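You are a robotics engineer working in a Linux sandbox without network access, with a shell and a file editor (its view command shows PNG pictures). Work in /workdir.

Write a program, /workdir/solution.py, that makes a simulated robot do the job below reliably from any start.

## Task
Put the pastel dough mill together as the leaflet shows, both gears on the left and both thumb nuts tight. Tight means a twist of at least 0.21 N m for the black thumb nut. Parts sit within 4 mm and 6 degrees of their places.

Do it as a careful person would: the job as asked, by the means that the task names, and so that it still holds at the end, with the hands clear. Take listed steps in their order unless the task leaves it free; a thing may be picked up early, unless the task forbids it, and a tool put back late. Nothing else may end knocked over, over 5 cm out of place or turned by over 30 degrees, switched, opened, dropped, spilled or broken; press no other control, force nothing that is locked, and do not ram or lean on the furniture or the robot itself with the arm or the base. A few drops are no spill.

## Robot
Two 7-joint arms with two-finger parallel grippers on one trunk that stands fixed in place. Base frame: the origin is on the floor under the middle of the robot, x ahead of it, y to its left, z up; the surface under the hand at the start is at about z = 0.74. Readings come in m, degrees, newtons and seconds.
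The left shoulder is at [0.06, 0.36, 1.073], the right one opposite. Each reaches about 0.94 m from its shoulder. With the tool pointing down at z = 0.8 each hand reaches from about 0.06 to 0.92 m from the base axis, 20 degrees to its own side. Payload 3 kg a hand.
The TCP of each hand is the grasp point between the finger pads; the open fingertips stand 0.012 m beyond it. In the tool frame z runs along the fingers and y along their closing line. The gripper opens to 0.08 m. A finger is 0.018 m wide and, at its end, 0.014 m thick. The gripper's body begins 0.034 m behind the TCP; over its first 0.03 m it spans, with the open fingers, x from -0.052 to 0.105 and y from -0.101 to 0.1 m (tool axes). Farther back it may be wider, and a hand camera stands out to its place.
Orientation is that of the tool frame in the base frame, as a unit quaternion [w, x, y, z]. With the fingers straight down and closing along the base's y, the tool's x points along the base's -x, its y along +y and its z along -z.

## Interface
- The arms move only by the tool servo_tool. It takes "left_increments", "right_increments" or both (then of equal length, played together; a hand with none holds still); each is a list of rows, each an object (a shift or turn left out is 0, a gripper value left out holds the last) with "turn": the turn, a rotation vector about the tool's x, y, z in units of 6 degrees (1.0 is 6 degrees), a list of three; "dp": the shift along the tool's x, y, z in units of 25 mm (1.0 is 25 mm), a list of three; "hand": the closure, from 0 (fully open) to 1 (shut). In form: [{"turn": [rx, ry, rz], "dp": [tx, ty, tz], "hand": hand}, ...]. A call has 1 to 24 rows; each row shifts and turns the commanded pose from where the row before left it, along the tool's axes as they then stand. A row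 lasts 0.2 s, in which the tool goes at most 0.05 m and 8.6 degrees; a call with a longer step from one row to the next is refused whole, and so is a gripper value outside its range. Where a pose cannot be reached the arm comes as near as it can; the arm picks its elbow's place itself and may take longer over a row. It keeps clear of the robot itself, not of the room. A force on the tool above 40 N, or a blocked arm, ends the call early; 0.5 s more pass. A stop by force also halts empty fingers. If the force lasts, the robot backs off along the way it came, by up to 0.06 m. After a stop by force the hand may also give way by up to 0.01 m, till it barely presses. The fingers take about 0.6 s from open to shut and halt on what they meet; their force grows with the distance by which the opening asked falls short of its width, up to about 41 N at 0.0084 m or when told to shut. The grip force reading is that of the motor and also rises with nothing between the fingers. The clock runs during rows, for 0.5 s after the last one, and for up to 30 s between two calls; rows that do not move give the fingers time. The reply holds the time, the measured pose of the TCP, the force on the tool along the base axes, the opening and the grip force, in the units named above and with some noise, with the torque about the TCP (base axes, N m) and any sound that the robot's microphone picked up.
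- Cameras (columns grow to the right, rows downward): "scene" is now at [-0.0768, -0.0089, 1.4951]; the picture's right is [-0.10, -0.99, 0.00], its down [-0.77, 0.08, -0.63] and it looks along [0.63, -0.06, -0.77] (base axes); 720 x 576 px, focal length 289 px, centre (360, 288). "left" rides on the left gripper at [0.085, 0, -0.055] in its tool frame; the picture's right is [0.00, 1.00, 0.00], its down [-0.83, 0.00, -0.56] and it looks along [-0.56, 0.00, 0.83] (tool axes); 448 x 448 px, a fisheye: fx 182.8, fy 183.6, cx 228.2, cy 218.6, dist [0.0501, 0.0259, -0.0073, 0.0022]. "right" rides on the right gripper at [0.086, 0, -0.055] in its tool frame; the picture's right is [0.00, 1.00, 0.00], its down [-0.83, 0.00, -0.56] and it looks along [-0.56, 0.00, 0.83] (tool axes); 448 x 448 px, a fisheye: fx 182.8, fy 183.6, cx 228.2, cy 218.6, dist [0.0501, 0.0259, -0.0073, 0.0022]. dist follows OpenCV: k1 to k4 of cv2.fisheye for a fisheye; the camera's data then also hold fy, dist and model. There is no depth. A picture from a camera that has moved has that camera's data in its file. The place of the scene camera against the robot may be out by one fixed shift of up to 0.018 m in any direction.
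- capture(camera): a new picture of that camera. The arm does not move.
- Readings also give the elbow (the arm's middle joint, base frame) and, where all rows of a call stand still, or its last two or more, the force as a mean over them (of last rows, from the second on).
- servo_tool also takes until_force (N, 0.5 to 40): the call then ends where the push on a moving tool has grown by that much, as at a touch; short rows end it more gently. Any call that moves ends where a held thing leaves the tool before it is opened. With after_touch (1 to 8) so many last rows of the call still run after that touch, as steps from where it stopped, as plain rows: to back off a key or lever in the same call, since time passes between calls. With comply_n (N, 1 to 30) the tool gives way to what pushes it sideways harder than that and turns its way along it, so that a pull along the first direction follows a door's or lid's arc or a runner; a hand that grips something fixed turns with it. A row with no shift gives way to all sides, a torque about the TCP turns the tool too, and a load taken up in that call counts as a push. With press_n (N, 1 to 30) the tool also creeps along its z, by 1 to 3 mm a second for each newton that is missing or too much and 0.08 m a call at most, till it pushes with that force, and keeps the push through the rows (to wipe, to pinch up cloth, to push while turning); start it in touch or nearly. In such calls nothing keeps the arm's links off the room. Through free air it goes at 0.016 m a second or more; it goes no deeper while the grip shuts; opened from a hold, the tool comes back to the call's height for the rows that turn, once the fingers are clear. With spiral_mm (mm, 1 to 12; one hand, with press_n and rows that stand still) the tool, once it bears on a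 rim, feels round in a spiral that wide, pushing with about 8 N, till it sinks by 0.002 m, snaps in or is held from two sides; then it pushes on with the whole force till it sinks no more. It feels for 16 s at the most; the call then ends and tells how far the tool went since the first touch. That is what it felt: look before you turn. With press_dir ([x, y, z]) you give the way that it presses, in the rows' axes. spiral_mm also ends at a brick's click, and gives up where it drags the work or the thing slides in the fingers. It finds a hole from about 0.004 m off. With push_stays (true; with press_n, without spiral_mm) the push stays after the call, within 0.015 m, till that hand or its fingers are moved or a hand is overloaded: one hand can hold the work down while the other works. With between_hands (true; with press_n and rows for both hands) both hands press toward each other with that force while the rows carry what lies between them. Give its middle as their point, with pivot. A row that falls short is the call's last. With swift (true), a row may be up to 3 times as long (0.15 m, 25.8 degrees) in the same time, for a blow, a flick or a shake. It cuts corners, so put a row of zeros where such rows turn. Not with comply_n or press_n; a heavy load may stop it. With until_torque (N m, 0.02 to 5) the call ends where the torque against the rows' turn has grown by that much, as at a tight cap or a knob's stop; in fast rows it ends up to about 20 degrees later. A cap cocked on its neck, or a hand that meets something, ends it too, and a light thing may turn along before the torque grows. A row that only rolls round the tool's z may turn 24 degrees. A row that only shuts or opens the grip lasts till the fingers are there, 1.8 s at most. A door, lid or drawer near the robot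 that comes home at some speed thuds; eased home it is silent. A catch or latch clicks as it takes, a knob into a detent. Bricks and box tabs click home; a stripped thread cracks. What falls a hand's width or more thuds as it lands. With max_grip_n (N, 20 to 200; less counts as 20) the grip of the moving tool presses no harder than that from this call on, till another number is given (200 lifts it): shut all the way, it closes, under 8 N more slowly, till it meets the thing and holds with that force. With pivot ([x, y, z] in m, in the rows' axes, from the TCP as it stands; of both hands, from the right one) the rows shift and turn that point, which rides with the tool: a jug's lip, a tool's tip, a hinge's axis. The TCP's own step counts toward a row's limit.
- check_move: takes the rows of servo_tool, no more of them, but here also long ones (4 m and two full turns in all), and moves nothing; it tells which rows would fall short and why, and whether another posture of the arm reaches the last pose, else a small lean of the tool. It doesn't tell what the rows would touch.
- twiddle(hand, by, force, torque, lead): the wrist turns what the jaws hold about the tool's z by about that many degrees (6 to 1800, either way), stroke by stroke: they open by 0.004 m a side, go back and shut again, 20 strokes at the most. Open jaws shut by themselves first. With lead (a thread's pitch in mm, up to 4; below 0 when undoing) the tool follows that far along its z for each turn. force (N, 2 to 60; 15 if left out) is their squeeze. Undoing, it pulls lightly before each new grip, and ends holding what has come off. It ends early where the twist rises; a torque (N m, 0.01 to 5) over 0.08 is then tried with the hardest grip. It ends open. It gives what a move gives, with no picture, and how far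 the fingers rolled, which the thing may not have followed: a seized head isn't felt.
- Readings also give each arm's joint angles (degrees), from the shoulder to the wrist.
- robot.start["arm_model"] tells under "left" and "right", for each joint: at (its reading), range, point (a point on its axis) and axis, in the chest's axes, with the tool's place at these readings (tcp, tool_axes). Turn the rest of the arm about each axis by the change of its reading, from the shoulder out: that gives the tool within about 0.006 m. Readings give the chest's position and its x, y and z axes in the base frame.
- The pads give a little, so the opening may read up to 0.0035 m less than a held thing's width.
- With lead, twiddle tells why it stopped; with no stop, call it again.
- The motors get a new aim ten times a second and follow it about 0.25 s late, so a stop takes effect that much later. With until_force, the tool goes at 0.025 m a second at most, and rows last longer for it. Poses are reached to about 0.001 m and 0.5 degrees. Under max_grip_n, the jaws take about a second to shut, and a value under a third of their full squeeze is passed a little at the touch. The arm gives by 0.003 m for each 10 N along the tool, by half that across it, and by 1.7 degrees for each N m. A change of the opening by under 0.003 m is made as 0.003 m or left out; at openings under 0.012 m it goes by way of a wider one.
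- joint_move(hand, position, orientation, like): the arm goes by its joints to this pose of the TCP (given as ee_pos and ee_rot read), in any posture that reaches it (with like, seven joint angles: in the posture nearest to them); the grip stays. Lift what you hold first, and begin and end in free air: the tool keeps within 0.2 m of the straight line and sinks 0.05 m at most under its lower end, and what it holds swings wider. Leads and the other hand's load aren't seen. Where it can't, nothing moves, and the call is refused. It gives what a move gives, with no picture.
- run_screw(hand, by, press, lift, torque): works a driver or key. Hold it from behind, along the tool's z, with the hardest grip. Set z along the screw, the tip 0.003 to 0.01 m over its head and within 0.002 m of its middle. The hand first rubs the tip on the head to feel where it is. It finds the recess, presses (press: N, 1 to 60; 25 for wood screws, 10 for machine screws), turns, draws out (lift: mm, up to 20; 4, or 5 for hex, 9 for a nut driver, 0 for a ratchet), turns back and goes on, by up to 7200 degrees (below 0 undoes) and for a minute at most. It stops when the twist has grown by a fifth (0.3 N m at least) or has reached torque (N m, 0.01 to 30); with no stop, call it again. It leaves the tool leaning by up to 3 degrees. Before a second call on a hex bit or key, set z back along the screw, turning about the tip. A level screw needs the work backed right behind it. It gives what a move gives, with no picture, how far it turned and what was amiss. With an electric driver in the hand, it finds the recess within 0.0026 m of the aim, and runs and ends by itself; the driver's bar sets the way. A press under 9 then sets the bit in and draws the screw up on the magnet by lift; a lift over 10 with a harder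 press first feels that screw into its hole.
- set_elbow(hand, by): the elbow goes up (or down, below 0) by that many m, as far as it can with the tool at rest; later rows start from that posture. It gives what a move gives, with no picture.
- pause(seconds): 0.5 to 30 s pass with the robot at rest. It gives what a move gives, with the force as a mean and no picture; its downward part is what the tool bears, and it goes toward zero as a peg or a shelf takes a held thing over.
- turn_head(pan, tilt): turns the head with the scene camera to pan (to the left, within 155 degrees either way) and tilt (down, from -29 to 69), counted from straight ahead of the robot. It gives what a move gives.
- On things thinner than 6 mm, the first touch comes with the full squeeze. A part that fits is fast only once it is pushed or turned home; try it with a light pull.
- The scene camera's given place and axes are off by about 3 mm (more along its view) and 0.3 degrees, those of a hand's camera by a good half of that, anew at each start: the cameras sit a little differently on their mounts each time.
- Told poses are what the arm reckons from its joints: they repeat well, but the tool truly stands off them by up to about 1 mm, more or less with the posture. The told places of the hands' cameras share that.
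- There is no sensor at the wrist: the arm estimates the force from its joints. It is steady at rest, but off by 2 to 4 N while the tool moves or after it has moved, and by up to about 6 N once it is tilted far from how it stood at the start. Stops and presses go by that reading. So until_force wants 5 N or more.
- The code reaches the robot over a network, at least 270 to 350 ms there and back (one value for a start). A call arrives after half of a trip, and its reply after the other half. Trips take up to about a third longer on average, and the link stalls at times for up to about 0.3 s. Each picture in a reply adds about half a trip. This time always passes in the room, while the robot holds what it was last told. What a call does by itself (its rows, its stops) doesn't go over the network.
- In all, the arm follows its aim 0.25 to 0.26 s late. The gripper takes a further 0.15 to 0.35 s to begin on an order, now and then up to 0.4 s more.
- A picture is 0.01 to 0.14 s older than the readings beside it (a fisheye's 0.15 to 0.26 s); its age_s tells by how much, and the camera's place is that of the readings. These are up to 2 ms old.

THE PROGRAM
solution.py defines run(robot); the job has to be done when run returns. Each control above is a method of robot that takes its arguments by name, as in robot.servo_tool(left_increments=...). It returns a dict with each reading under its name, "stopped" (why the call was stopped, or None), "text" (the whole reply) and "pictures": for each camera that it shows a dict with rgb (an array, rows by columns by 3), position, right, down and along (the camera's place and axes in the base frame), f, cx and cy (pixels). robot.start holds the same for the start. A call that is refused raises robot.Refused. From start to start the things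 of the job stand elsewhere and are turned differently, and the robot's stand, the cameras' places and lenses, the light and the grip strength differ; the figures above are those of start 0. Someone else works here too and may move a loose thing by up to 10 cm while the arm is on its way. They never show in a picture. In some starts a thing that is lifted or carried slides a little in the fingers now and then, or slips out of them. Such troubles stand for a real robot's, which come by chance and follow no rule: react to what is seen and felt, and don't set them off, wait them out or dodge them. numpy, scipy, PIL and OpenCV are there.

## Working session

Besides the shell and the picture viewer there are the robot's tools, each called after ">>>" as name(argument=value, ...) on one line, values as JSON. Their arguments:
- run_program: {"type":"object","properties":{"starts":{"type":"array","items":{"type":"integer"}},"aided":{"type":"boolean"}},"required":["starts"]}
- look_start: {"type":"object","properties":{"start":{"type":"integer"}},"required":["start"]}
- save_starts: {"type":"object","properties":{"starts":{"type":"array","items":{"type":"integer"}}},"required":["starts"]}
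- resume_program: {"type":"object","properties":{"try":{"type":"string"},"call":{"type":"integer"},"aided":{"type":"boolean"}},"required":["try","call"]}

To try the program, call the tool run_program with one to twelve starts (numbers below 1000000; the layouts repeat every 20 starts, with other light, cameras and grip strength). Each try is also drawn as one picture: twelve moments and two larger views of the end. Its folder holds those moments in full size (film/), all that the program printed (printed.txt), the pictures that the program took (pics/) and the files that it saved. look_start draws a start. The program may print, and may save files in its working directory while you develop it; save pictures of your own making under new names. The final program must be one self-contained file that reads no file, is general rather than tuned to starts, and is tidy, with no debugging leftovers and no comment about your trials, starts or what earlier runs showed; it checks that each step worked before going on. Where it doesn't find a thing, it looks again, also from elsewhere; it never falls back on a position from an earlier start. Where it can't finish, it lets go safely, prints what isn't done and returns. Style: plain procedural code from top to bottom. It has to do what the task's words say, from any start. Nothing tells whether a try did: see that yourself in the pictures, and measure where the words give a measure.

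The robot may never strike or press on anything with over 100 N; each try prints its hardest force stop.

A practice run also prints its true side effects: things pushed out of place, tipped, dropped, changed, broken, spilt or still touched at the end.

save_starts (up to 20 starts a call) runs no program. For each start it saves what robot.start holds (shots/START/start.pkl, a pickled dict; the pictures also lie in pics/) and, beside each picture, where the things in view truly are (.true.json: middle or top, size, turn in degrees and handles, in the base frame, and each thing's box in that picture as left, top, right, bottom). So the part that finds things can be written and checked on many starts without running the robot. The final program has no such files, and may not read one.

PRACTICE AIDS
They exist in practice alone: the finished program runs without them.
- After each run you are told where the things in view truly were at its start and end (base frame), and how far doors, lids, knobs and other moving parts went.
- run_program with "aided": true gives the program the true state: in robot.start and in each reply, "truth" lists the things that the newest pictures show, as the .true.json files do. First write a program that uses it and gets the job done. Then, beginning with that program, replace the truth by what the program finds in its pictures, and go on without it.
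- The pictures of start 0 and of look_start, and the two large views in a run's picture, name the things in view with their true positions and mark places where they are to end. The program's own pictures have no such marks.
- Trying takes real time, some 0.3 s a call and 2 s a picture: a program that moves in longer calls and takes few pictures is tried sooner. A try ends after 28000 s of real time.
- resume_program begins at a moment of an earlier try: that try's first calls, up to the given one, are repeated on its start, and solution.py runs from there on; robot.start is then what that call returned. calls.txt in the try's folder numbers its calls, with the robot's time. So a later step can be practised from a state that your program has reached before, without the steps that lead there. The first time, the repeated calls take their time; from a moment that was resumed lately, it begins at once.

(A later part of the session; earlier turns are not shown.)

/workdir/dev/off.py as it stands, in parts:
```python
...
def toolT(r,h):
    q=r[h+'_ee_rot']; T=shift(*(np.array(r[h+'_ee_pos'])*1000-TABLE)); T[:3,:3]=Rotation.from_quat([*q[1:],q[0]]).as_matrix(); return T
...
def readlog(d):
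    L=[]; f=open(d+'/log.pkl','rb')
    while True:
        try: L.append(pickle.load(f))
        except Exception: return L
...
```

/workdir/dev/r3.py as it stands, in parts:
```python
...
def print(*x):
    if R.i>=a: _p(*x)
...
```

```bash
cd /workdir; cat src/f_stock.py src/g_grasps.py
```

```text
# ---------------------------------------------------------------- keeping track of things

STOCK = ['top plate', 'hand wheel roller', 'plain roller', 'roller rest', 'flour pan'] + [
    kind for kind in ('thumb nut', 'top bearing', 'bottom bearing', 'spacer block') for _ in range(2)]
FIXTURES = ('frame', 'leaflet', 'plate rest', 'roller rest')
LOOKOUTS = (('left', 420, 300), ('left', 680, 300), ('left', 680, 0),
            ('right', 680, -300), ('right', 420, -300), ('right', 420, 0))


def new_thing(kind, pose=None):
    return SimpleNamespace(kind=kind, pose=pose, seated=False, moves=0)


def without(things, thing):
    return [other for other in things if other is not thing]


def all_of(kind):
    """The things of a kind that lie about."""
    return [thing for thing in S.things if thing.kind == kind and not thing.seated]


def gap(thing, other):
    a, b = (carry(each.pose, cloud(each.kind, 12.0))[:, :2] for each in (thing, other))
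    return norm(a[:, None] - b).min()


def nut_on_its_side(thing):
    return thing.kind == 'thumb nut' and abs(thing.pose[2, 2]) < 0.95


def pass_mark(kind):
    return {'frame': 0.56, 'thumb nut': 0.5, 'top bearing': 0.5, 'bottom bearing': 0.5}.get(kind, 0.42)


def survey(yaw):
    """Views of the whole table."""
    return [look_from(hand, shift(x, y, 310) @ turn(-yaw * SIDE[hand] * Z) @ DOWN) for hand, x, y in LOOKOUTS]


def nearer_hand(place):
    return min(SIDE, key=lambda hand: abs(polar(hand, shift(*place) @ DOWN)[0] - 540))


def look_round(hand, place, height):
    """Views of a place from three sides."""
    radius, bearing = polar(hand, shift(*place) @ DOWN)[:2]
    rolls = np.array([110, 0, -110]) * np.copysign(1, polar(hand, tool(hand))[2])
    return [look_from(hand, from_polar(hand, np.clip(radius, 400, 720), bearing, roll, height)) for roll in rolls]


def table_spots():
    spots = grid((600, 0), (500, 800), 4)
    return spots[on_table(spots, 12)]


def find_leaflet(views):
    """Gives how well the best guess for the leaflet behind the frame agrees with the views, and that guess."""
    views, spots = among(views, [S.frame]), table_spots()
    poses = guesses('leaflet', views, spots[spots[:, 0] > S.frame.pose[0, 3]], False, 3)
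    return max([(0, None)] + [(colour_merit('leaflet', views, T), T) for T in poses], key=lambda guess: guess[0])


def find_workplace():
    """Finds the table, the frame and the leaflet, and checks the hand cameras against the frame. Gives the views."""
    views, frame = [], S.frame
    for yaw in (0, 70):
        views += survey(yaw)
        S.table = find_table(views)
        near = [blank_surroundings(view) for view in views]
        mark, frame.pose = best_match('frame', guesses('frame', near, grid((550, 0), 220, 5), False, 3), near)
        merit, leaflet = find_leaflet(views) if mark > pass_mark('frame') else (0, None)
        if merit > 0.8:
            break
    if mark <= pass_mark('frame'):
        raise Setback('the frame is nowhere to be seen')
    S.things = [frame] + [new_thing('leaflet', leaflet)] * bool(merit > 0.5)
    for hand in ('right', 'left'):
        for x, y, z, yaw in ((-30, 0, 230, 0), (0, 10, 190, -100), (10, -20, 210, 60)):
            views.append(look_from(hand, frame.pose @ shift(x, y * SIDE[hand], z) @ turn(yaw * SIDE[hand] * Z) @ DOWN))
    frame.pose = fit('frame', frame.pose, views, FLAT, (8, 6, 4, 3, 2))
    frame.pose = fit('frame', frame.pose, views, FLAT, (8, 6, 4, 3, 2, 2, 1.5, 1.5, 1.5), mounts=True)
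    return views


def in_sight(thing, views):
    points = carry(thing.pose, np.vstack(list(marks(thing.kind).values())))
    sights = [(view['free'], *project(view, points)) for view in views]
    return any(np.mean(distance < np.minimum(lookup(free, pixels), 330)) > 0.8 for free, pixels, distance in sights)


def lose(thing):
    S.things = without(S.things, thing)
    S.missing.append(thing)


def recheck(views, target=None):
    """Fits the target and the loose things in sight anew. Those that are no longer there go missing."""
    all_there = True
    for thing in S.things:
        if thing.seated or thing.kind in FIXTURES or not (thing is target or in_sight(thing, views)):
            continue
        between = among(views, without(S.things, thing))
        if thing is target or in_sight(thing, between):
            centre = carry(thing.pose, middle(thing.kind))
            yaws = (0, 36, -36, 72, -72) if thing.kind in BLOCKS or nut_on_its_side(thing) else (0,)
            mark, pose = best_match(thing.kind, [spun(thing.pose, centre, yaw) for yaw in yaws], between)
            if mark > pass_mark(thing.kind):
                thing.pose = pose
            else:
                lose(thing)
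                all_there = False
    return all_there


def search(views):
    """Looks for the missing things in these views."""
    views = among([blank_surroundings(view) for view in views], S.things)
    spots = table_spots()
    spots = spots[height_map(all_of('leaflet'), 8)[map_cells(spots)] == 0]
    if S.mishap:
        tops = spots + height_map(S.things, 0)[map_cells(spots)][:, None] * Z
        spots = np.vstack([spots, tops[tops[:, 2] > 0]])
    for thing in sorted(S.missing, key=lambda thing: STOCK.index(thing.kind)):
        poses = guesses(thing.kind, views, spots, S.mishap, 3) + [thing.pose] * (thing.pose is not None)
        mark, pose = best_match(thing.kind, poses, views)
        if mark > pass_mark(thing.kind):
            found = [new_thing(thing.kind, pose)]
            if thing.kind == 'top plate' and abs(pose[2, 3] - 14) < 2 and not all_of('plate rest'):
                found.append(new_thing('plate rest', shift(z=-14) @ pose))
            S.missing, S.things, views = without(S.missing, thing), S.things + found, among(views, found)


def take_stock():
    """Looks for the missing things: round where they were last, then all over the table."""
    for thing in S.missing:
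        if thing.pose is not None and any(thing is other for other in S.missing):
            place = carry(thing.pose, middle(thing.kind))
            views = look_round(nearer_hand(place), place, 190)
            recheck(views)
            search(views)
    for yaw in (70, 0):
        if any(thing.kind not in FIXTURES for thing in S.missing):
            views = survey(yaw)
            recheck(views)
            search(views)


# ---------------------------------------------------------------- choosing a grasp

# For each part: its width in the fingers, heights of the grasp over its foot, shifts toward the hand's camera.
FITTING_HOLDS = {
    'flour pan': (56, (20,), (14, 20, 26)),
    'bottom bearing': (21, (19,), (0,)),
    'spacer block': (21, (37,), (0,)),
    'top bearing': (14, (38, 40.5), (0,)),
    'plain roller': (40, (0, 4), range(-26, 51, 8)),
    'hand wheel roller': (40, (0, 4), range(-26, 51, 8)),
    'top plate': (58, (5, 14), (0, -10, 10, -20, 20)),
    'thumb nut': (31, (23,), (0,)),
}


def suits(kind, grasp, width):
    """Whether the hand, at this pose in a part's frame, meets the part with its pads alone."""
    points = carry(inv(grasp), cloud(kind, 2.0))
    return not inside(PALM + WRIST, points - 3 * Z).any() and not inside(fingers(width + 2), points - 1.5 * Z).any()


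@lru_cache(None)
def fitting_holds(kind):
    """Grasps from above with which a part can go into the frame: (cost, tool pose in the part's frame, width)."""
    width, heights, shifts = FITTING_HOLDS[kind]
    leans = (0,) if kind == 'thumb nut' else (0, -8, 8, -16, 16, -24, 24)
    yaws = range(0, 360, 30 if kind == 'top bearing' else 180)
    holds = [(abs(lean) / 8 + abs(x) / 20 + (z - heights[0]) / 6 + (yaw % 180 > 0),
              shift(z=z) @ turn(yaw * Z) @ DOWN @ shift(x) @ turn(lean * Y), width)
             for z, x, lean, yaw in product(heights, shifts, leans, yaws)]
    return [hold for hold in holds if suits(kind, *hold[1:])]


def pinches(kind):
    """Where the fingers can close on a part: (cost, a pose in the part's frame with y along their line, width)."""
    centre = shift(z={'top bearing': 11, 'thumb nut': 18.5}.get(kind, middle(kind)[2]))
    if kind in BLOCKS:
        found = [(0, centre, 21), (1, centre @ turn(90 * Z), 36), (1, centre @ turn(90 * X), 2 * middle(kind)[2])]
        stem = [(2, shift(z=34) @ turn(yaw * Z), 14) for yaw in range(0, 180, 30)]
        return found[:2] + stem if kind == 'top bearing' else found
    reach = {'top plate': 80, 'thumb nut': 0}.get(kind, 40)
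    found = [(abs(x) / 20, shift(x) @ centre, FITTING_HOLDS[kind][0]) for x in range(-reach, reach + 1, 20)]
    if kind == 'flour pan':
        found += [(4, shift(54.2 * s, 0, 15) @ turn(90 * Z), 1.5) for s in (-1, 1)]
        found += [(4, shift(0, 22 * s, 11) @ turn(90 * X), 22) for s in (-1, 1)]
    return found


@lru_cache(None)
def moving_holds(kind):
    """Grasps from all sides, for standing a part up or for taking it to a better place."""
    leans = range(-32, 33, 8) if kind in ROLLERS + ('top plate',) else range(0, 360, 8)
    holds = []
    for (cost, pinch, width), flip, lean, back in product(pinches(kind), (0, 180), leans, (0, 4, 8, 11)):
        grasp = pinch @ turn(flip * Z) @ DOWN @ turn(lean * Y) @ shift(z=-back)
        for cost_down, _, _ in ways_down(kind, inv(grasp))[:1] if suits(kind, grasp, width) else ():
            holds.append((cost + cost_down + back / 8, grasp, width))
    return holds


def stances(part):
    """Poses that all describe the part as it lies, each with a cost."""
    T = part.pose
    if part.kind in ROLLERS:
        level = T @ turn(-np.degrees(np.arctan2(T[2, 1], T[2, 2])) * X)
        return [(abs(roll) / 12, level @ turn(roll * X)) for roll in (0, -8, 8, -16, 16, -24, 24)]
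    if nut_on_its_side(part):
        T = T @ turn(np.degrees(np.arctan2(T[2, 1], T[2, 0])) * Z)
        return [(0, T), (0, T @ turn(180 * Z))]
    return [(0, T @ A) for A in alike(part.kind)]


def way_in(T):
    """The way back from a grasp: as nearly straight up as the fingers allow."""
    way = Z - T[2, 1] * T[:3, 1]
    return way / norm(way)


def can_grasp(heights, hand, T, width):
    return all(headroom(heights, arm_points(hand, shift(*back * way_in(T)) @ T, width)) > 1.2 for back in (0, 20, 50))


def drop_at(heights, hand, T, width):
    """How far above the pose T the hand has to let go."""
    return max(0, 2 - headroom(heights, arm_points(hand, T, width + 8)))


def ways_down(kind, grip):
    """The ways to let go of a part so held: (cost, its pose in the fingers, its pose at rest). Upright costs least."""
    found = []
    turns = alike(kind)[::6] if kind == 'thumb nut' else alike(kind)
    for lying, A, tip in product(ways_to_lie(kind, True), turns, (0, -6, 6, -12, 12)):
        at_rest = shift(*-carry(lying @ A, middle(kind))[:2]) @ lying @ A
        pose = turn(tip * (at_rest @ inv(grip))[:3, 1]) @ at_rest
        if (pose @ inv(grip))[2, 2] < -0.55:
            pose = resting(kind, pose)
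            if carry(pose @ inv(grip), hand_points(50))[:, 2].min() > 1:
                found.append((10 * (1 - lying[2, 2]) + abs(tip) / 6, pose, at_rest))
    return sorted(found, key=lambda way: way[0])


def grasps(part, holds, skew=0, most_strain=MOST_STRAIN):
    """The grasps among holds that an arm could make on the part as it lies. With a skew, the fingers come down
    that many degrees off square, and turn the part as they shut. Where the hand has bumped twice, it goes no more."""
    found, places = [], {hand: tool(hand)[:2, 3] for hand in SIDE}
    for (stance_cost, pose), (hold_cost, grasp, width) in product(stances(part), holds):
        T = pose @ grasp
        if T[2, 2] > -0.55 or abs(T[2, 1]) > 0.5:
            continue
        if skew:
            T = spun(T, T[:3, 3], skew)
            grasp = inv(pose) @ T
        bumps = sum(norm(B[:3, 3] - T[:3, 3]) < 8 and abs(B[:3, 1] @ T[:3, 1]) > 0.97 for B in S.bumps)
        for hand in SIDE:
            effort = strain(hand, T) + 2.5 * bumps ** 2
            if effort < most_strain:
                cost = hold_cost + stance_cost + effort + norm(places[hand] - T[:2, 3]) / 1500 + 3 * (1 + T[2, 2])
                plan = SimpleNamespace(cost=cost, hand=hand, pose=pose, grasp=grasp, width=width, skew=skew, then=[])
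                found.append(plan)
    return found


def first_workable(part, plans):
    """The cheapest plan that leaves the hand room round the part and that the arm can carry out."""
    tight, wide = (height_map(without(S.things, part), margin) for margin in (3, 9))
    roomy = []
    for plan in sorted(plans, key=lambda plan: plan.cost):
        T = plan.pose @ plan.grasp
        for heights, play, cost in ((wide, 10, 0), (tight, 8, 1.5), (tight, 4, 3))[:2 if plan.skew else 3]:
            if len(roomy) < 60 and can_grasp(heights, plan.hand, T, min(80, plan.width + 2 * play)):
                plan.opening, plan.cost = min(80, plan.width + 2 * play), plan.cost + cost
                roomy.append(plan)
                break
    for plan in sorted(roomy, key=lambda plan: plan.cost)[:20]:
        T = plan.pose @ plan.grasp
        park(OTHER[plan.hand])
        if within_reach(plan.hand, [shift(z=150) @ T, T, shift(z=150) @ T] + plan.then):
            return plan
    return None


def plan_fitting(part, step):
    """A grasp with which the part can go straight to its seat."""
    tight, wide = (height_map(without(S.things, part), margin) for margin in (2, 6))
    drops, plans = {}, []
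    for plan in grasps(part, fitting_holds(part.kind)):
        T, key = S.frame.pose @ step.seat @ shift(z=step.thread) @ plan.grasp, (plan.hand, id(plan.grasp))
        if key not in drops:
            drops[key] = [drop_at(heights, plan.hand, T, plan.width) for heights in (tight, wide)]
        drop, wary_drop = drops[key]
        effort = max(strain(plan.hand, T @ turn(roll * Z)) for roll in {0, FIRST_TURN * bool(step.thread)})
        if drop < step.slack - 1 and effort < MOST_STRAIN:
            plan.cost += effort + 2 * (wary_drop > step.slack)
            plan.then = [shift(z=max(drop, 190 - T[2, 3])) @ T, shift(z=drop) @ T]
            plans.append(plan)
    return first_workable(part, plans)


def plan_moving(part):
    """A grasp with which the part can be set down elsewhere, as nearly upright as may be."""
    skews = (0, 12, -12) if extent(part.kind) > 100 else (0, 12, -12, 24, -24)
    for most_strain, skew in product(np.linspace(MOST_STRAIN, UTMOST_STRAIN, 3), skews):
        plan = first_workable(part, grasps(part, moving_holds(part.kind), skew, most_strain))
        if plan:
            return plan
    return None
```

```bash
cd /workdir; cat src/h_handling.py src/i_job.py
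```

```text
# ---------------------------------------------------------------- handling the parts

PROBES = [(0, 0), (0, 0), (1.2, 0), (-1.2, 0), (0, 1), (0, -1), (2.4, 0), (-2.4, 0),
          (1.2, 1.2), (-1.2, -1.2), (1.2, -1.2), (-1.2, 1.2), (3.6, 0), (-3.6, 0)]


def pick_up(part, plan):
    """Looks at the part from its side and again just before the hand goes down, and takes it."""
    hand, part.pose = plan.hand, plan.pose
    T = part.pose @ plan.grasp
    views = [look_from(hand, T @ turn(np.copysign(90, polar(hand, T)[2]) * Z))]
    set_opening(hand, plan.opening)
    views.append(look_from(hand, shift(*80 * way_in(T)) @ T))
    if not recheck(views, part):
        raise Setback('not everything lies where it was seen')
    T = part.pose @ plan.grasp
    if not can_grasp(height_map(without(S.things, part), 2), hand, T, plan.opening):
        raise Setback('the hand has no room at the %s' % part.kind)
    for back, stride in ((50, 5), (12, 5), (4, 4), (0, 2)):
        if not ease(hand, shift(*back * way_in(T)) @ T, stride):
            S.bumps.append(T)
            lose(part)
            raise Setback('the hand touched something on its way to the %s' % part.kind)
    shut = set_opening(hand, 0)
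    views = among([look(hand)], without(S.things, part))
    T = views[0]['tool']
    squared = spun(part.pose, T[:3, 3], plan.skew)
    centred = T @ shift(y=-carry(inv(T) @ squared, plan.grasp[:3, 3])[1]) @ inv(T) @ squared
    pose = fit(part.kind, centred, views, (0.01, 0.5, 1, 0.01, 0.01, 3), about=T)
    if not shut or abs(opening(hand) - plan.width) > 4 or grade(part.kind, pose, views) < 0.25:
        lose(part)
        raise Setback('the fingers did not get the %s as planned' % part.kind)
    part.hand, part.width, part.grip = hand, opening(hand), inv(T) @ pose
    S.things, S.held = without(S.things, part), part


def check_grip(view):
    """Brings the grip up to date where the held part has slid down or turned between the pads."""
    part, views, T = S.held, among([view], S.things), view['tool']
    about = T @ turn(np.degrees(np.arctan2(-T[2, 0], -T[2, 2])) * Y)
    by_stem = part.kind == 'top bearing' and part.width < 17
    slid = sweep(part.kind, T @ part.grip, views, (0, 0, 7, 0, 0, 21 * by_stem), about)
    slid = fit(part.kind, slid, views, (0.01, 0.3, 3, 0.01, 0.01, 5 if by_stem else 1), about=about)
    turned = sweep(part.kind, slid, views, (7, 0, 7, 0, min(28, 2100 / extent(part.kind)), 0), about)
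    turned = fit(part.kind, turned, views, (3, 0.3, 3, 0.1, 5, 1), about=about)
    scores = [grade(part.kind, pose, views) for pose in (T @ part.grip, slid, turned)]
    best = np.argmax(scores - np.array([0, 0.03, 0.12]))
    part.grip = inv(T) @ (T @ part.grip, slid, turned)[best]
    if best == 2 and extent(part.kind) < 100:
        raise Setback('the %s has turned in the fingers' % part.kind)


def let_go(pose):
    """Opens the fingers a little; the part is then expected at this pose."""
    part, S.held = S.held, None
    part.pose = pose
    S.things.append(part)
    set_opening(part.hand, part.width + 8)


def set_aside():
    """Sets the held part down on a free spot, upright if it can, and turned so that it is easy to take again."""
    part, hand = S.held, S.held.hand
    spots = grid((600, 0), (400, 600), 20)
    spots = spots[on_table(spots, 50 + extent(part.kind) / 2)]
    near, far, room = (height_map(S.things, margin) for margin in (8, 30, 135))
    spots = spots[near[map_cells(spots)] == 0]
    costs = 4.0 * (room[map_cells(spots)] > 0) + 4 * (room[map_cells(spots)] > 47)
    costs += np.abs(norm(spots[:, :2] - tool(hand)[:2, 3]) - 100) / 50
    costs += np.abs(norm(spots[:, :2] - (60, 360 * SIDE[hand])) - 560) / 70
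    for _, lying, at_rest in ways_down(part.kind, part.grip)[:4]:
        options = []
        for k, yaw in product(np.argsort(costs)[:400], range(0, 360, 30)):
            place = shift(*spots[k]) @ turn(yaw * Z)
            pose = place @ lying
            T = pose @ inv(part.grip)
            if (len(options) < 80 and strain(hand, T) < 2
                    and not far[map_cells(carry(pose, cloud(part.kind, 4.0)))].any()
                    and headroom(near, arm_points(hand, T, part.width + 8)) > 0.5):
                askew = angle(pose[:3, 0], -Y) if part.kind in ROLLERS else abs(polar(hand, T)[2] + 45 * SIDE[hand])
                options.append((costs[k] + strain(hand, T) + askew / 22, place, T))
        for _, place, T in sorted(options, key=lambda option: option[0])[:12]:
            if within_reach(hand, [shift(z=100) @ T, T]):
                travel(hand, T)
                if ease(hand, shift(z=5) @ T):
                    ease(hand, shift(z=-2) @ T, 1.5)
                return let_go(place @ at_rest)
    raise Setback('there is no free spot for the %s' % part.kind)


def aim_at_seat(step, views):
    """Takes a new view of the frame and the held part, and gives the pose of the seat as the camera sees it."""
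    part = S.held
    view = look(part.hand)
    check_grip(view)
    seated = [thing for thing in S.things if thing.seated]
    views += among([view], seated + [new_thing(part.kind, view['tool'] @ part.grip)])
    frame = fit('frame', S.frame.pose, views[-2:], (2, 2, 1, 0.1, 0.1, 0.5), about=S.frame.pose @ step.seat)
    return frame @ step.seat


def start_thread(hand):
    """Turns the held nut a little under a light push. Tells whether it then withstands a light pull."""
    height = tool(hand)[2, 3]
    call('servo_tool', **{hand + '_increments': [{'turn': [0, 0, FIRST_TURN / 36]}] * 6}, press_n=5)
    ease(hand, shift(z=7) @ tool(hand), 1)
    return tool(hand)[2, 3] < height + 2


def lower_into(step):
    """Lowers the held part into its seat, feeling for the way in if it meets a rim. Gives the pose of the seat."""
    part, hand, views = S.held, S.held.hand, []
    heights = height_map(S.things, 2)
    travel(hand, S.frame.pose @ step.seat @ inv(part.grip))
    for probe in [None] + PROBES:
        seat = aim_at_seat(step, views)
        goal = seat @ shift(z=step.thread) @ inv(part.grip)
        drop = drop_at(heights, hand, S.frame.pose @ step.seat @ inv(seat) @ goal, part.width)
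        askew = norm(part.grip[:2, 2]) > 0.06 or norm(part.grip[:2, 3]) > 2.5 or part.grip[2, 3] > 29
        if drop > step.slack or (askew and part.kind == 'thumb nut'):
            raise Setback('the %s has slid too far in the fingers' % part.kind)
        if probe is None:
            heights_over_seat = tool(hand)[2, 3] - goal[2, 3], step.entry + 10
            if not all(ease(hand, shift(z=height) @ goal) for height in heights_over_seat):
                raise Setback('the %s touched something above its seat' % part.kind)
            continue
        goal = shift(*seat[:3, :3] @ np.r_[probe, 0]) @ goal
        end = drop or -4
        stages = [(step.entry + 6, 5), (step.entry + 3, 3), (max(step.entry - 6, end), 1)]
        stages += [(end + 8, 5), (end, 2)] if step.entry - 6 > end else []
        all(ease(hand, shift(z=height) @ goal, stride) for height, stride in stages)
        if tool(hand)[2, 3] - goal[2, 3] < step.slack and (not step.thread or start_thread(hand)):
            return seat
        follow(hand, line(tool(hand), shift(z=goal[2, 3] + step.entry + 10 - tool(hand)[2, 3]) @ tool(hand), 6, 2))
    raise Setback('the %s does not go into its seat' % part.kind)


def round_nut(hand, seat, roll):
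    """The tool pose in which the fingers stand round a nut on its stud."""
    return from_polar(hand, *polar(hand, seat @ DOWN)[:2], roll, 164)


def nip_up(hand, seat):
    """Gives a nut a slow last turn, with a grip that slips before the thread is at risk. Tells the greatest twist
    that the nut bore over three readings on end."""
    roll = np.clip(polar(hand, tool(hand))[2], LAST_TURN - 100, 100)
    if not (ease(hand, round_nut(hand, seat, roll)) and set_opening(hand, 0, max_grip_n=NUT_GRIP)):
        raise Setback('the fingers did not get round the thumb nut')
    rows = {hand + '_increments': [{'turn': [0, 0, 0.25]}] * 2}
    twists = [call('servo_tool', **rows)[hand + '_wrist_torque'][2] for _ in range(LAST_TURN // 3)]
    set_opening(hand, 48, max_grip_n=200)
    unloaded = call('pause', seconds=0.5)[hand + '_wrist_torque'][2]
    return np.convolve(twists, np.ones(3) / 3, 'valid').max() - unloaded


def tighten(nut, seat):
    """Turns a nut down on its stud till it is tight, taking it afresh for each spell of turning."""
    hand = nut.hand
    if norm(tool(hand)[:3, 3] - seat[:3, 3]) > 45:
        look_from(hand, round_nut(hand, seat, 0))
        set_opening(hand, 48)
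        if not ease(hand, round_nut(hand, seat, 0)):
            raise Setback('the hand touched something on its way to the thumb nut')
    for _ in range(8):
        stopped = call('twiddle', hand=hand, by=1800, force=15, torque=STOP_TWIST, lead=NUT_PITCH)['stopped'] or ''
        ease(hand, round_nut(hand, seat, polar(hand, tool(hand))[2]))
        views = among([look(hand)], without(S.things, nut))
        pose = sweep(nut.kind, seat @ shift(z=3.5), views, (0, 0, 7, 0, 0, 0))
        nut.pose = fit(nut.kind, pose, views, (0.05, 0.05, 3, 0.1, 0.1, 0.1))
        if 'hold nothing' in stopped or grade(nut.kind, nut.pose, views) < 0.3:
            lose(nut)
            S.mishap = True
            raise Setback('the thumb nut has left its stud')
        twist = nip_up(hand, seat) if 'torque asked for' in stopped else 0
        if twist >= TIGHT_TWIST:
            print('The thumb nut bears a twist of %.2f N m.' % twist)
            return
    raise Setback('the thumb nut does not come tight')


def check_seat(part, seat):
    """Looks at a part from all round to see that it sits in its seat."""
    views = among(look_round(part.hand, seat[:3, 3], 170), without(S.things, part))
    aside = sweep(part.kind, seat, views, (4, 0, 4, 0, 4, 0), seat @ shift(*middle(part.kind)))
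    poses = [fit(part.kind, pose, views, (3, 3, 3, 1, 1, 2)) for pose in (seat, aside)]
    scores = [grade(part.kind, pose, views) for pose in poses]
    part.pose = poses[int(scores[1] > scores[0] + 0.04)]
    if max(scores) < 0.45:
        lose(part)
        S.mishap = True
        raise Setback('the %s is not in its seat' % part.kind)
    if apart(part.kind, part.pose, seat) > 4:
        raise Setback('the %s sits askew' % part.kind)
    part.pose, part.seated = seat, True


def make_room(parts):
    """Sets one of these parts down in a better way, or else takes a loose thing out of the hand's way."""
    loose = [thing for thing in S.things if not thing.seated and thing.kind not in FIXTURES + (parts[0].kind,)]
    near = [thing for thing in loose if min(gap(thing, other) for other in parts + [S.frame]) < 90]
    near.sort(key=lambda thing: (thing.moves, -carry(thing.pose, cloud(thing.kind, 4.0))[:, 2].max()))
    for thing in sorted(parts + near, key=lambda thing: thing.moves // 4):
        plan = plan_moving(thing)
        if plan:
            thing.moves += 1
            pick_up(thing, plan)
            return set_aside()
    for part in parts:
        lose(part)
    raise Setback('no %s can be got hold of' % parts[0].kind)


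def fit_part(step):
    """One go at a step. Tells whether it is done; if not, room has been made for the next go."""
    seat = S.frame.pose @ step.seat
    parts = all_of(step.kind)
    if not parts:
        raise Setback('no %s is to be seen' % step.kind)
    parts.sort(key=lambda part: norm((part.pose - seat)[:3, 3]))
    parts = [part for part in parts if norm((part.pose - seat)[:2, 3]) < 15] or parts
    for part in parts:
        if apart(part.kind, part.pose, seat @ shift(z=step.thread / 2)) < 4 + step.thread / 2:
            part.hand = nearer_hand(seat[:3, 3])
        else:
            plan = plan_fitting(part, step)
            if not plan:
                continue
            pick_up(part, plan)
            seat = lower_into(step)
            let_go(seat @ shift(z=step.thread))
        if step.thread:
            tighten(part, seat)
        check_seat(part, S.frame.pose @ step.seat)
        return True
    make_room(parts)
    return False


def raise_hands():
    for hand in SIDE:
        if tool(hand)[2, 3] < 200:
            if S.shut.get(hand):
                set_opening(hand, opening(hand) + 8)
            follow(hand, line(tool(hand), shift(z=200 - tool(hand)[2, 3]) @ tool(hand), 20, 2))


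def recover():
    """Frees the hands after a setback and finds out where things are."""
    if S.held:
        set_aside()
    raise_hands()
    take_stock()


# ---------------------------------------------------------------- the job

def step(kind, x, y, z, yaw, entry, slack, thread=0.0):
    """A part's seat in the frame, how high above it the way gets narrow, how high above it the part may be let go,
    and how far it has to be screwed down."""
    return SimpleNamespace(kind=kind, seat=shift(x, y, z) @ turn(yaw * Z), entry=entry, slack=slack, thread=thread)


STEPS = [
    step('flour pan', 0, 0, 8, -90, 3, 2),
    step('bottom bearing', 0, 75, 40, 0, 88, 73),
    step('bottom bearing', 0, -75, 40, 0, 88, 73),
    step('hand wheel roller', 0, 0, 62, -90, 7, 4),
    step('spacer block', 0, 75, 62, 0, 66, 51),
    step('spacer block', 0, -75, 62, 0, 66, 51),
    step('plain roller', 0, 0, 104, -90, 7, 4),
    step('top bearing', 0, 75, 104, 0, 24, 9),
    step('top bearing', 0, -75, 104, 0, 24, 9),
    step('top plate', 0, 0, 128, -90, 19, 3),
    step('thumb nut', -22, 75, 136, 0, 0, 3.5, 7.5),
    step('thumb nut', 22, -75, 136, 0, 0, 3.5, 7.5),
]


def report(setback):
    print('At %.0f s, %s.' % (S.read['clock'], setback))


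def do_step(step):
    """Has several goes at a step. Tells whether it is done."""
    shaken, S.barred, S.bumps = bool(S.missing), [], []
    for _ in range(20):
        try:
            if shaken:
                recover()
            shaken = False
            if fit_part(step):
                return True
        except Setback as setback:
            report(setback)
            shaken = True
    return False


def wind_up():
    """Sets down what is held, at worst on what lies under it, and takes both hands clear."""
    for attempt in range(4):
        try:
            if S.held and attempt < 2:
                set_aside()
            elif S.held:
                hand = S.held.hand
                ease(hand, resting(S.held.kind, tool(hand) @ S.held.grip) @ inv(S.held.grip), 3)
                let_go(tool(hand) @ S.held.grip)
            raise_hands()
            for hand in SIDE:
                park(hand)
            return
        except Setback as setback:
            report(setback)


def run(robot):
    S.robot, S.read, S.held, S.mishap = robot, dict(robot.start), None, False
    S.frame, S.things, S.missing = new_thing('frame'), [], [new_thing(kind) for kind in STOCK]
    S.rays, S.table_tone, S.shut, S.barred, S.bumps = {}, {}, {}, [], []
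    S.mount = {hand: inv(tool(hand)) @ told_pose(robot.start['pictures'][hand]) for hand in SIDE}
    to_do = list(STEPS)
    try:
        search(find_workplace())
        while to_do and do_step(to_do[0]):
            to_do.pop(0)
    except Setback as setback:
        report(setback)
    wind_up()
    print('Not done: ' + ', '.join(step.kind for step in to_do) if to_do else 'The mill is together.')
```

```bash
cd /workdir; cat dev/log.py dev/h_resume.py dev/h_resume2.py dev/r3.py dev/off.py dev/h_drop.py; ls runs/033_start119 | head; cat runs/033_start119/printed.txt | head -60
```

```text
# ---- development only: logs every reply
import pickle as _pk, time as _tm
_run = run
def run(robot):
    f = open('log.pkl', 'wb')
    def strip(r):
        r = dict(r); r['pictures'] = {c: {k: v for k, v in p.items() if k != 'rgb'} for c, p in (r.get('pictures') or {}).items()}
        return r
    _pk.dump(('start', {}, strip(robot.start)), f)
    class W:
        start = robot.start; Refused = robot.Refused
        def __getattr__(s, n):
            def g(**kw):
                try: r = getattr(robot, n)(**kw)
                except robot.Refused as e:
                    _pk.dump((n, kw, str(e)), f); f.flush(); raise
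                _pk.dump((n, kw, strip(r)), f); f.flush(); return r
            return g
    t0, c0 = _tm.time(), _tm.process_time()
    try: _run(W())
    finally: print('real %.0f cpu %.0f' % (_tm.time() - t0, _tm.process_time() - c0))


# ---- development only: starts in the middle of an earlier try, first step only
STEPS[:] = STEPS[:1]
_find = find_workplace
def find_workplace():
    S.mishap = True; raise_hands(); return _find()

_run2 = run
def run(robot):
    s = dict(robot.start)
    print({k: v for k, v in s.items() if k == 'stopped' or k == 'heard' or 'force' in k or 'torque' in k or 'ee_' in k or 'joint' in k or 'elbow' in k or 'width' in k})
    s.update(robot.pause(seconds=0.5))
    s['pictures'] = {h: robot.capture(camera=h)['pictures'][h] for h in SIDE}
    class V:
        start = s; Refused = robot.Refused
        def __getattr__(self, n): return getattr(robot, n)
    _run2(V())
"""story of a run: dev/r3.py dir t0 t1 [picture calls]"""
exec(open('/workdir/dev/replay.py').read())
d=sys.argv[1]; own(d); a,b=at(d,float(sys.argv[2])),at(d,float(sys.argv[3])); want=[int(x) for x in sys.argv[4:]]; ims=[]
def say(*x):
    if R.i>=a: print(R.i,*x)
def plan(r,part,*k):
    if r: say('plan',part.kind,r.hand,'cost %.1f'%r.cost,'lean %.0f'%angle(-Z,(r.pose@r.grasp)[:3,2]),'grasp',r.grasp[:3,3].round(),'direct' if r.then else 'move',desc(part.pose))
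wrap('first_workable',plan)
g0=[0]
def cg(r,view):
    p=S.held; c=shift(*carry(g0[0],middle(p.kind))); dd=six(inv(c)@p.grip@inv(g0[0])@c)
    if np.abs(dd).max()>0: say('slide',p.kind,dd)
wrap('check_grip',cg,lambda v: g0.__setitem__(0,S.held.grip.copy()))
wrap('lose',lambda r,t: say('lose',t.kind,desc(t.pose)))
def bm(r,kind,poses,views):
    if r[0]<0.55: say('  match',kind,'%.2f'%r[0],'' if r[1] is None else desc(r[1]))
wrap('best_match',bm)
def lk(v,hand):
    if R.i in want:
        it=[(t.kind,t.pose) for t in S.things if t.kind!='leaflet']+([(S.held.kind,v['tool']@S.held.grip)] if S.held else [])
        im=overlay(v,[],size=560) if os.environ.get('RAW') else overlay(v,it,size=560); cv2.putText(im,str(R.i),(2,14),0,0.5,(0,255,255),1); ims.append(im)
wrap('look',lk)
def ez(r,hand,goal,*k):
    if not r: say('  stop',hand,'miss',(tool(hand)-goal)[:3,3].round(1),S.read[hand+'_wrist_force'],'at',(inv(S.frame.pose)@tool(hand))[:3,3].round(1))
wrap('ease',ez)
_p=print
def print(*x):
    if R.i>=a: _p(*x)
replay(d,b)
if ims: tile(ims,3,'viz/a.png')
import os
os.environ['OMP_NUM_THREADS']=os.environ['OPENBLAS_NUM_THREADS']='1'
"""offline helpers"""
import sys,pickle,json,glob,os,time
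_src=''.join(open(f).read() for f in sorted(glob.glob('/workdir/src/[a-y]_*.py')))
_fn='/tmp/sol%d.py'%(len(_src)); open(_fn,'w').write(_src)
exec(compile(_src,_fn,'exec'))
np.set_printoptions(precision=2,suppress=True,linewidth=200)
def reset():
    S.rays={}; S.table_tone={}; S.mount={h:np.eye(4) for h in('left','right')}; S.things=[]; S.table=None; S.barred=[]; S.bumps=[]; S.shut={}
reset()
def toolT(r,h):
    q=r[h+'_ee_rot']; T=shift(*(np.array(r[h+'_ee_pos'])*1000-TABLE)); T[:3,:3]=Rotation.from_quat([*q[1:],q[0]]).as_matrix(); return T
def oldview(path,h):
    d=pickle.load(open(path,'rb')); return make_view(h,d['pic'],toolT(d['r'],h),d['r'][h+'_width']*1000)
def truepose(t):
    k=t['name']; c=np.array(t['centre'])*1000-TABLE; y=t['yaw']
    if k in('bottom bearing','spacer block','top bearing'): return k,shift(c[0],c[1],0)@turn((y+90)*Z)
    if k=='black thumb nut': return 'thumb nut',shift(c[0],c[1],0)
    if k=='top plate': return k,shift(c[0],c[1],14)@turn(y*Z)
    if k=='wooden rest': return 'plate rest',shift(c[0],c[1],0)@turn(y*Z)
    if k=='plain roller': return k,shift(*c)@turn(y*Z)@shift(6.5)
    if k=='hand wheel roller': return k,shift(*c)@turn(y*Z)@turn(-t['tilt']*Y)@shift(-17)
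    if k=='leaflet': return k,shift(c[0],c[1],0)@turn(y*Z)@shift(0,-97,5)@turn(61*X)
    return k,shift(c[0],c[1],0)@turn(y*Z)
def tile(ims,nc,out):
    ims=list(ims)
    while len(ims)%nc: ims.append(ims[0]*0)
    cv2.imwrite(out,np.vstack([np.hstack(ims[i:i+nc]) for i in range(0,len(ims),nc)]))
def overlay(v,items,crop=None,size=448):
    im=np.clip(255*(v['lens']['rgb'][...,::-1]/220.)**0.8,0,255).astype(np.uint8)
    c,h=np.array([228.,218]),224
    if crop is not None:
        p,d=project(v,crop[0][None].astype(float)); c=p[0]; h=max(12,crop[1]*183/d[0])
    s=size/2/h; A=np.array([[-s,0,size/2+s*c[0]],[0,-s,size/2+s*c[1]]])
    im=cv2.warpAffine(im,A,(size,size),flags=cv2.INTER_CUBIC)
    for k,T in items:
        for p in edge_points(v,k,T)[1]@A[:,:2].T+A[:,2]: cv2.circle(im,(int(p[0]*16),int(p[1]*16)),10,(255,0,0),-1,cv2.LINE_AA,4)
    return im
def cmap(v):
    pal=np.array([[0,200,0],[0,0,255],[0,220,255],[255,0,255],[255,255,255],[30,100,170]],np.float32)
    return np.clip(np.nan_to_num(v['colours'][...,:6])@pal*(v['free']>50)[...,None],0,255).astype(np.uint8)[::-1,::-1]
def desc(T): return f"{T[:3,3].round(1)} yaw {np.degrees(np.arctan2(T[1,0],T[0,0])):.1f} up {T[2,:3].round(2)}"
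def readlog(d):
    L=[]; f=open(d+'/log.pkl','rb')
    while True:
        try: L.append(pickle.load(f))
        except Exception: return L
def withpics(d):
    """log entries with rgb filled in lazily: returns log and dict index->png path"""
    L=readlog(d); files=sorted(glob.glob(d+'/pics/*.png'),key=lambda p:int(os.path.basename(p).split('_')[0])); files=[p for p in files if not os.path.basename(p).startswith('000')]
    idx=[i for i,(n,kw,r) in enumerate(L) if i and not isinstance(r,str) and r.get('pictures')]
    return L,dict(zip(idx,files))
def logviews(d,only=None):
    L,P=withpics(d); rd={}; out=[]; S.mount={h:inv(toolT(L[0][2],h))@told_pose(L[0][2]['pictures'][h]) for h in SIDE}
    for i,(n,kw,r) in enumerate(L):
        if isinstance(r,str): continue
        rd.update(r)
        if i in P and (only is None or not out or i in only):
            h=kw['camera']; pic=dict(r['pictures'][h],rgb=cv2.imread(P[i])[...,::-1])
            v=make_view(h,pic,toolT(rd,h),rd[h+'_width']*1000); v['truth']=r.get('truth'); v['call']=i; out.append(v)
    return out
def alltruth(V):
    seen={}
    for v in V:
        for t in v['truth'] or []:
            k,T=truepose(t)
            if not any(k==a and norm(T[:3,3]-B[:3,3])<8 for a,B in seen.values()): seen[len(seen)]=(k,T)
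    return list(seen.values())


# ---- development only: drops every small part once on its way
STEPS = [s for s in STEPS if s.kind in BLOCKS + ('thumb nut', 'top plate')]
_follow, _lower, _do, _rng, _due = follow, lower_into, do_step, [], [False, False]
def do_step(step):
    _due[0] = step.kind != 'top plate'; t0 = S.read['clock']
    r = _do(step); print('==', step.kind, r, '%.0f' % (S.read['clock'] - t0)); return r
def lower_into(step):
    _due[1] = _due[0]
    try: return _lower(step)
    finally: _due[1] = False
def follow(hand, poses, **options):
    if not _due[1]: return _follow(hand, poses, **options)
    _due[:] = False, False
    if not _rng: _rng.append(np.random.default_rng(int(S.robot.start['left_ee_pos'][0] * 1e4)))
    ok = [k for k in range(2, min(len(poses), 23)) if (np.abs((inv(S.frame.pose) @ poses[k])[:2, 3]) - (62, 115)).max() > 45]
    if not ok: return _follow(hand, poses, **options)
    k = _rng[0].choice(ok); part = S.held
    rows = rows_through([tool(hand)] + poses[:k + 1]) + [{}] * 2
    for row in rows[max(k - 2, 0):]: row['hand'] = 1 - (part.width + 16) / 80
    S.held = None; call('servo_tool', **{hand + '_increments': rows}); S.shut[hand] = False
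    part.pose, S.mishap = tool(hand) @ part.grip, True; S.missing.append(part)
    raise Setback('drop')
def tighten(nut, seat): pass
_cs = check_seat
def check_seat(part, seat):
    if part.kind != 'thumb nut': return _cs(part, seat)
    part.seated = True; raise_hands()
def report(setback):
    if str(setback) != 'drop': print('%.0f %s' % (S.read['clock'], str(setback)[:50]))
calls.txt
film
film.png
log.pkl
pics
printed.txt
solution.py
{'stopped': "stopped in row 4 (right hand): the force on the tool changed by as much as was asked; the commanded pose now lies on the row's line, as far along as the tool got", 'left_ee_pos': [0.3999, 0.6198, 1.0899], 'left_ee_rot': [0.002, 0.002, 1.0, -0.002], 'left_wrist_force': [-0.6, 1.4, 0.5], 'left_wrist_torque': [-0.31, 0.08, -0.05], 'left_width': 0.01, 'left_finger_force': 0.0, 'left_joint angles': [-32.3, -21.8, -4.8, 138.6, -1.7, 63.0, -36.2], 'left_elbow': [0.0218, 0.3439, 1.397], 'right_ee_pos': [0.5362, 0.0678, 0.8112], 'right_ee_rot': [-0.088, 0.915, -0.278, -0.278], 'right_wrist_force': [-1.3, -1.0, 0.6], 'right_wrist_torque': [-0.19, -0.19, 0.06], 'right_width': 0.0217, 'right_finger_force': 0.0, 'right_joint angles': [8.1, 48.9, 31.3, 95.3, 9.7, 54.7, -120.0], 'right_elbow': [0.3359, -0.2768, 1.227], "right joints allow a turn about the tool's z of": [260.0, -120.0]}
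At 345 s, the hand touched something on its way to the flour pan.
At 380 s, the hand touched something on its way to the flour pan.
At 427 s, the flour pan slipped out of the fingers.
At 493 s, the hand touched something on its way to the flour pan.
At 527 s, the hand touched something on its way to the flour pan.
At 575 s, the flour pan slipped out of the fingers.
At 613 s, the hand touched something on its way to the flour pan.
At 649 s, the hand touched something on its way to the flour pan.
At 687 s, the hand touched something on its way to the flour pan.
At 722 s, the hand touched something on its way to the flour pan.
Not done: flour pan
real 1014 cpu 178
```

```bash
cd /workdir; cat dev/replay.py; cat dev/pp.py; cat dev/calls.py; cat > /tmp/a1.py <<'E'
exec(open('/workdir/dev/off.py').read())
L=readlog('runs/033_start119'); rd={}
for i,(n,kw,r) in enumerate(L):
    if isinstance(r,str): print(i,n,'REFUSED',r[:80]); continue
    rd.update(r)
    if r.get('stopped'):
        h='left' if 'left_increments' in kw else 'right'
        T=toolT(rd,h)
        print(i,'%.0f'%rd['clock'],h,T[:3,3].round(1),'z',T[:3,2].round(2),'y',T[:3,1].round(2),'x',T[:3,0].round(2),'w %.1f'%(rd[h+'_width']*1000),rd[h+'_wrist_force'],rd[h+'_wrist_torque'],r['stopped'][:70], r.get('heard'))
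last=None
for i,(n,kw,r) in enumerate(L):
    if isinstance(r,str): continue
    for t in r.get('truth') or []:
        if t['name']=='flour pan':
            s=str({k:v for k,v in t.items() if k not in('box','name')})
            if s!=last: print(i,s); last=s
E
python3 /tmp/a1.py
```

```text
"""replay(dir, hooks): runs the code that made a log against its logged replies"""
exec(open('/workdir/dev/off.py').read())
class Done(BaseException): pass
class Fake:
    class Refused(Exception): pass
    def __init__(s,d,stop=None):
        s.L,s.P=withpics(d); s.start=s.L[0][2]; s.i=0; s.stop=stop
    def __getattr__(s,n):
        def g(**kw):
            s.i+=1
            if s.i>=len(s.L) or (s.stop and s.i>=s.stop): raise Done('end')
            m,k,r=s.L[s.i]
            if m!=n: raise Done('diverged at %d: %s vs logged %s'%(s.i,n,m))
            if isinstance(r,str): raise s.Refused(r)
            if s.i in s.P:
                h=k['camera']; r=dict(r,pictures={h:dict(r['pictures'][h],rgb=cv2.imread(s.P[s.i])[...,::-1])})
            return r
        return g
def wrap(name,after=None,before=None):
    f=globals()[name]
    def g(*a,**k):
        if before: before(*a,**k)
        r=f(*a,**k)
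        if after: after(r,*a,**k)
        return r
    globals()[name]=g
def replay(d,stop=None):
    global R
    R=Fake(d,stop)
    try: run(R)
    except Done as e: print(e)
def own(d):
    exec(open(d+'/solution.py').read().split('# ---- development only: logs')[0],globals())
def six(T): return np.r_[T[:3,3],turn_of(T)].round(1)
def quiet(d,stop=None):
    import io,contextlib
    with contextlib.redirect_stdout(io.StringIO()): replay(d,stop)
def at(d,t):
    for i,(n,k,r) in enumerate(readlog(d)):
        if not isinstance(r,str) and r.get('clock',0)>=t: return i
"""pictures of a run by call number: dev/pp.py dir out calls..."""
import sys,glob,os,cv2,numpy as np
d=sys.argv[1]
caps=[(int(l.split()[0]),l.split()[1]) for l in open(d+'/calls.txt') if 'capture' in l]
files=sorted((p for p in glob.glob(d+'/pics/*.png') if not os.path.basename(p).startswith('000')),key=lambda p:int(os.path.basename(p).split('_')[0]))
ims=[]
for (n,t),p in zip(caps,files):
    if str(n) in sys.argv[3:]:
        im=cv2.imread(p)[::-1,::-1][30:400,40:410]; im=cv2.resize(im,(440,440),interpolation=cv2.INTER_CUBIC); cv2.putText(im,'%d %s'%(n,t),(2,14),0,0.5,(0,255,255),1); ims.append(im)
while len(ims)%4: ims.append(ims[0]*0)
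cv2.imwrite(sys.argv[2],np.vstack([np.hstack(ims[i:i+4]) for i in range(0,len(ims),4)]))
exec(open('/workdir/dev/off.py').read())
L=readlog(sys.argv[1]); a,b=int(sys.argv[2]),int(sys.argv[3]); rd={}
for i,(n,kw,r) in enumerate(L):
    if isinstance(r,str):
        print(i,n,'REFUSED',r[:150]); continue
    rd.update(r)
    if a<=i<b:
        h=kw.get('camera') or kw.get('hand') or next((k.split('_')[0] for k in kw if k.endswith('increments')),'left')
        T=toolT(rd,h); rows=kw.get(h+'_increments',[])
        print(i,n[:5],h[0],len(rows),'g' if 'until_force' in kw else '',rd.get('clock'),T[:3,3].round(1),'yaw%.1f'%np.degrees(np.arctan2(-T[1,0],-T[0,0])),'ln%.1f'%angle(-Z,T[:3,2]),'w%.1f'%(rd[h+'_width']*1000),rd[h+'_wrist_force'],(r.get('stopped') or '')[20:75],r['text'][:70] if n=='check_move' else '')
40 345 left [584.7 165.   71.2] z [ 0.55 -0.38 -0.74] y [ 0.56  0.83 -0.  ] x [-0.61  0.42 -0.67] w 22.0 [0.4, 1.1, -0.1] [-0.24, 0.15, -0.18] stopped in row 5 (left hand): the force on the tool changed by as much None
55 380 left [583.8 167.1  71. ] z [ 0.55 -0.37 -0.75] y [ 0.56  0.83 -0.  ] x [-0.62  0.41 -0.67] w 22.1 [0.1, 1.3, 1.4] [-0.24, 0.13, -0.28] stopped in row 5 (left hand): the force on the tool changed by as much None
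76 427 left [552.7 135.5  81.4] z [ 0.01 -0.01 -1.  ] y [ 0.84 -0.54  0.01] x [ 0.55  0.84 -0.  ] w 0.0 [-0.2, -0.4, 0.7] [0.02, -0.16, -0.04] stopped in row 4 (left hand): the held thing left the tool; the comman None
109 493 left [487.3 156.   71.2] z [ 0.49 -0.28 -0.83] y [ 0.5   0.87 -0.  ] x [-0.72  0.41 -0.56] w 21.2 [-0.3, 1.8, 2.5] [-0.12, 0.27, -0.13] stopped in row 4 (left hand): the force on the tool changed by as much None
124 527 left [487.7 156.6  71.1] z [ 0.48 -0.28 -0.83] y [0.5  0.87 0.  ] x [-0.72  0.41 -0.56] w 21.2 [-0.2, 1.5, 1.8] [-0.18, 0.24, -0.14] stopped in row 5 (left hand): the force on the tool changed by as much None
145 575 left [584.4 346.1 137.1] z [ 0. -0. -1.] y [ 1.   -0.01  0.  ] x [ 0.01  1.   -0.  ] w 0.0 [-0.6, -1.3, 0.2] [-0.03, -0.16, -0.04] stopped in row 11 (left hand): the held thing left the tool; the comma None
162 613 left [573.6 393.   70.9] z [ 0.67 -0.05 -0.74] y [ 0.07  1.   -0.  ] x [-0.74  0.05 -0.67] w 22.0 [0.0, 2.5, 2.9] [-0.21, 0.3, 0.0] stopped in row 5 (left hand): the force on the tool changed by as much None
177 649 left [567.2 283.9  71.3] z [ 0.67 -0.06 -0.74] y [-0.09 -1.    0.  ] x [ 0.74 -0.06  0.67] w 22.0 [-0.9, 1.5, 2.2] [-0.22, 0.06, -0.1] stopped in row 5 (left hand): the force on the tool changed by as much None
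193 687 left [574.4 393.2  71.1] z [ 0.67 -0.05 -0.74] y [ 0.07  1.   -0.01] x [-0.74  0.05 -0.67] w 22.0 [-0.4, 0.6, 2.3] [-0.09, 0.04, -0.11] stopped in row 5 (left hand): the force on the tool changed by as much None
208 722 left [568.3 284.3  71. ] z [ 0.67 -0.05 -0.74] y [-0.08 -1.   -0.  ] x [ 0.74 -0.06  0.67] w 22.0 [-0.1, 1.7, 2.7] [-0.33, 0.25, -0.06] stopped in row 4 (left hand): the force on the tool changed by as much None
339 1032 left [380.3 159.4  21.5] z [-0.    0.01 -1.  ] y [ 0.87 -0.5  -0.01] x [0.5  0.87 0.  ] w 21.2 [-1.2, 0.3, 1.9] [-0.13, -0.03, 0.02] stopped in row 5 (left hand): the force on the tool changed by as much None
0 {'centre': [0.561, 0.117, 0.768], 'size': [0.11, 0.056, 0.022], 'yaw': 56.0, 'tilt': 90, 'foot_top_z': [0.74, 0.796]}
73 {'centre': [0.561, 0.117, 0.768], 'size': [0.11, 0.056, 0.022], 'yaw': 57.0, 'tilt': 90, 'foot_top_z': [0.74, 0.796]}
95 {'centre': [0.561, 0.118, 0.768], 'size': [0.11, 0.056, 0.022], 'yaw': 57.0, 'tilt': 90, 'foot_top_z': [0.74, 0.796]}
97 {'centre': [0.561, 0.117, 0.768], 'size': [0.11, 0.056, 0.022], 'yaw': 57.0, 'tilt': 90, 'foot_top_z': [0.74, 0.796]}
98 {'centre': [0.52, 0.2, 0.796], 'size': [0.11, 0.056, 0.022], 'yaw': 60.0, 'tilt': 90, 'foot_top_z': [0.768, 0.824]}
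99 {'centre': [0.52, 0.201, 0.774], 'size': [0.11, 0.056, 0.022], 'yaw': 60.0, 'tilt': 90, 'foot_top_z': [0.746, 0.802]}
100 {'centre': [0.52, 0.2, 0.768], 'size': [0.11, 0.056, 0.022], 'yaw': 60.0, 'tilt': 90, 'foot_top_z': [0.74, 0.796]}
142 {'centre': [0.521, 0.2, 0.768], 'size': [0.11, 0.056, 0.022], 'yaw': 60.0, 'tilt': 90, 'foot_top_z': [0.74, 0.796]}
145 {'centre': [0.579, 0.339, 0.768], 'size': [0.11, 0.056, 0.022], 'yaw': 85.0, 'tilt': 90, 'foot_top_z': [0.74, 0.796]}
193 {'centre': [0.579, 0.338, 0.768], 'size': [0.11, 0.056, 0.022], 'yaw': 85.0, 'tilt': 90, 'foot_top_z': [0.74, 0.796]}
```

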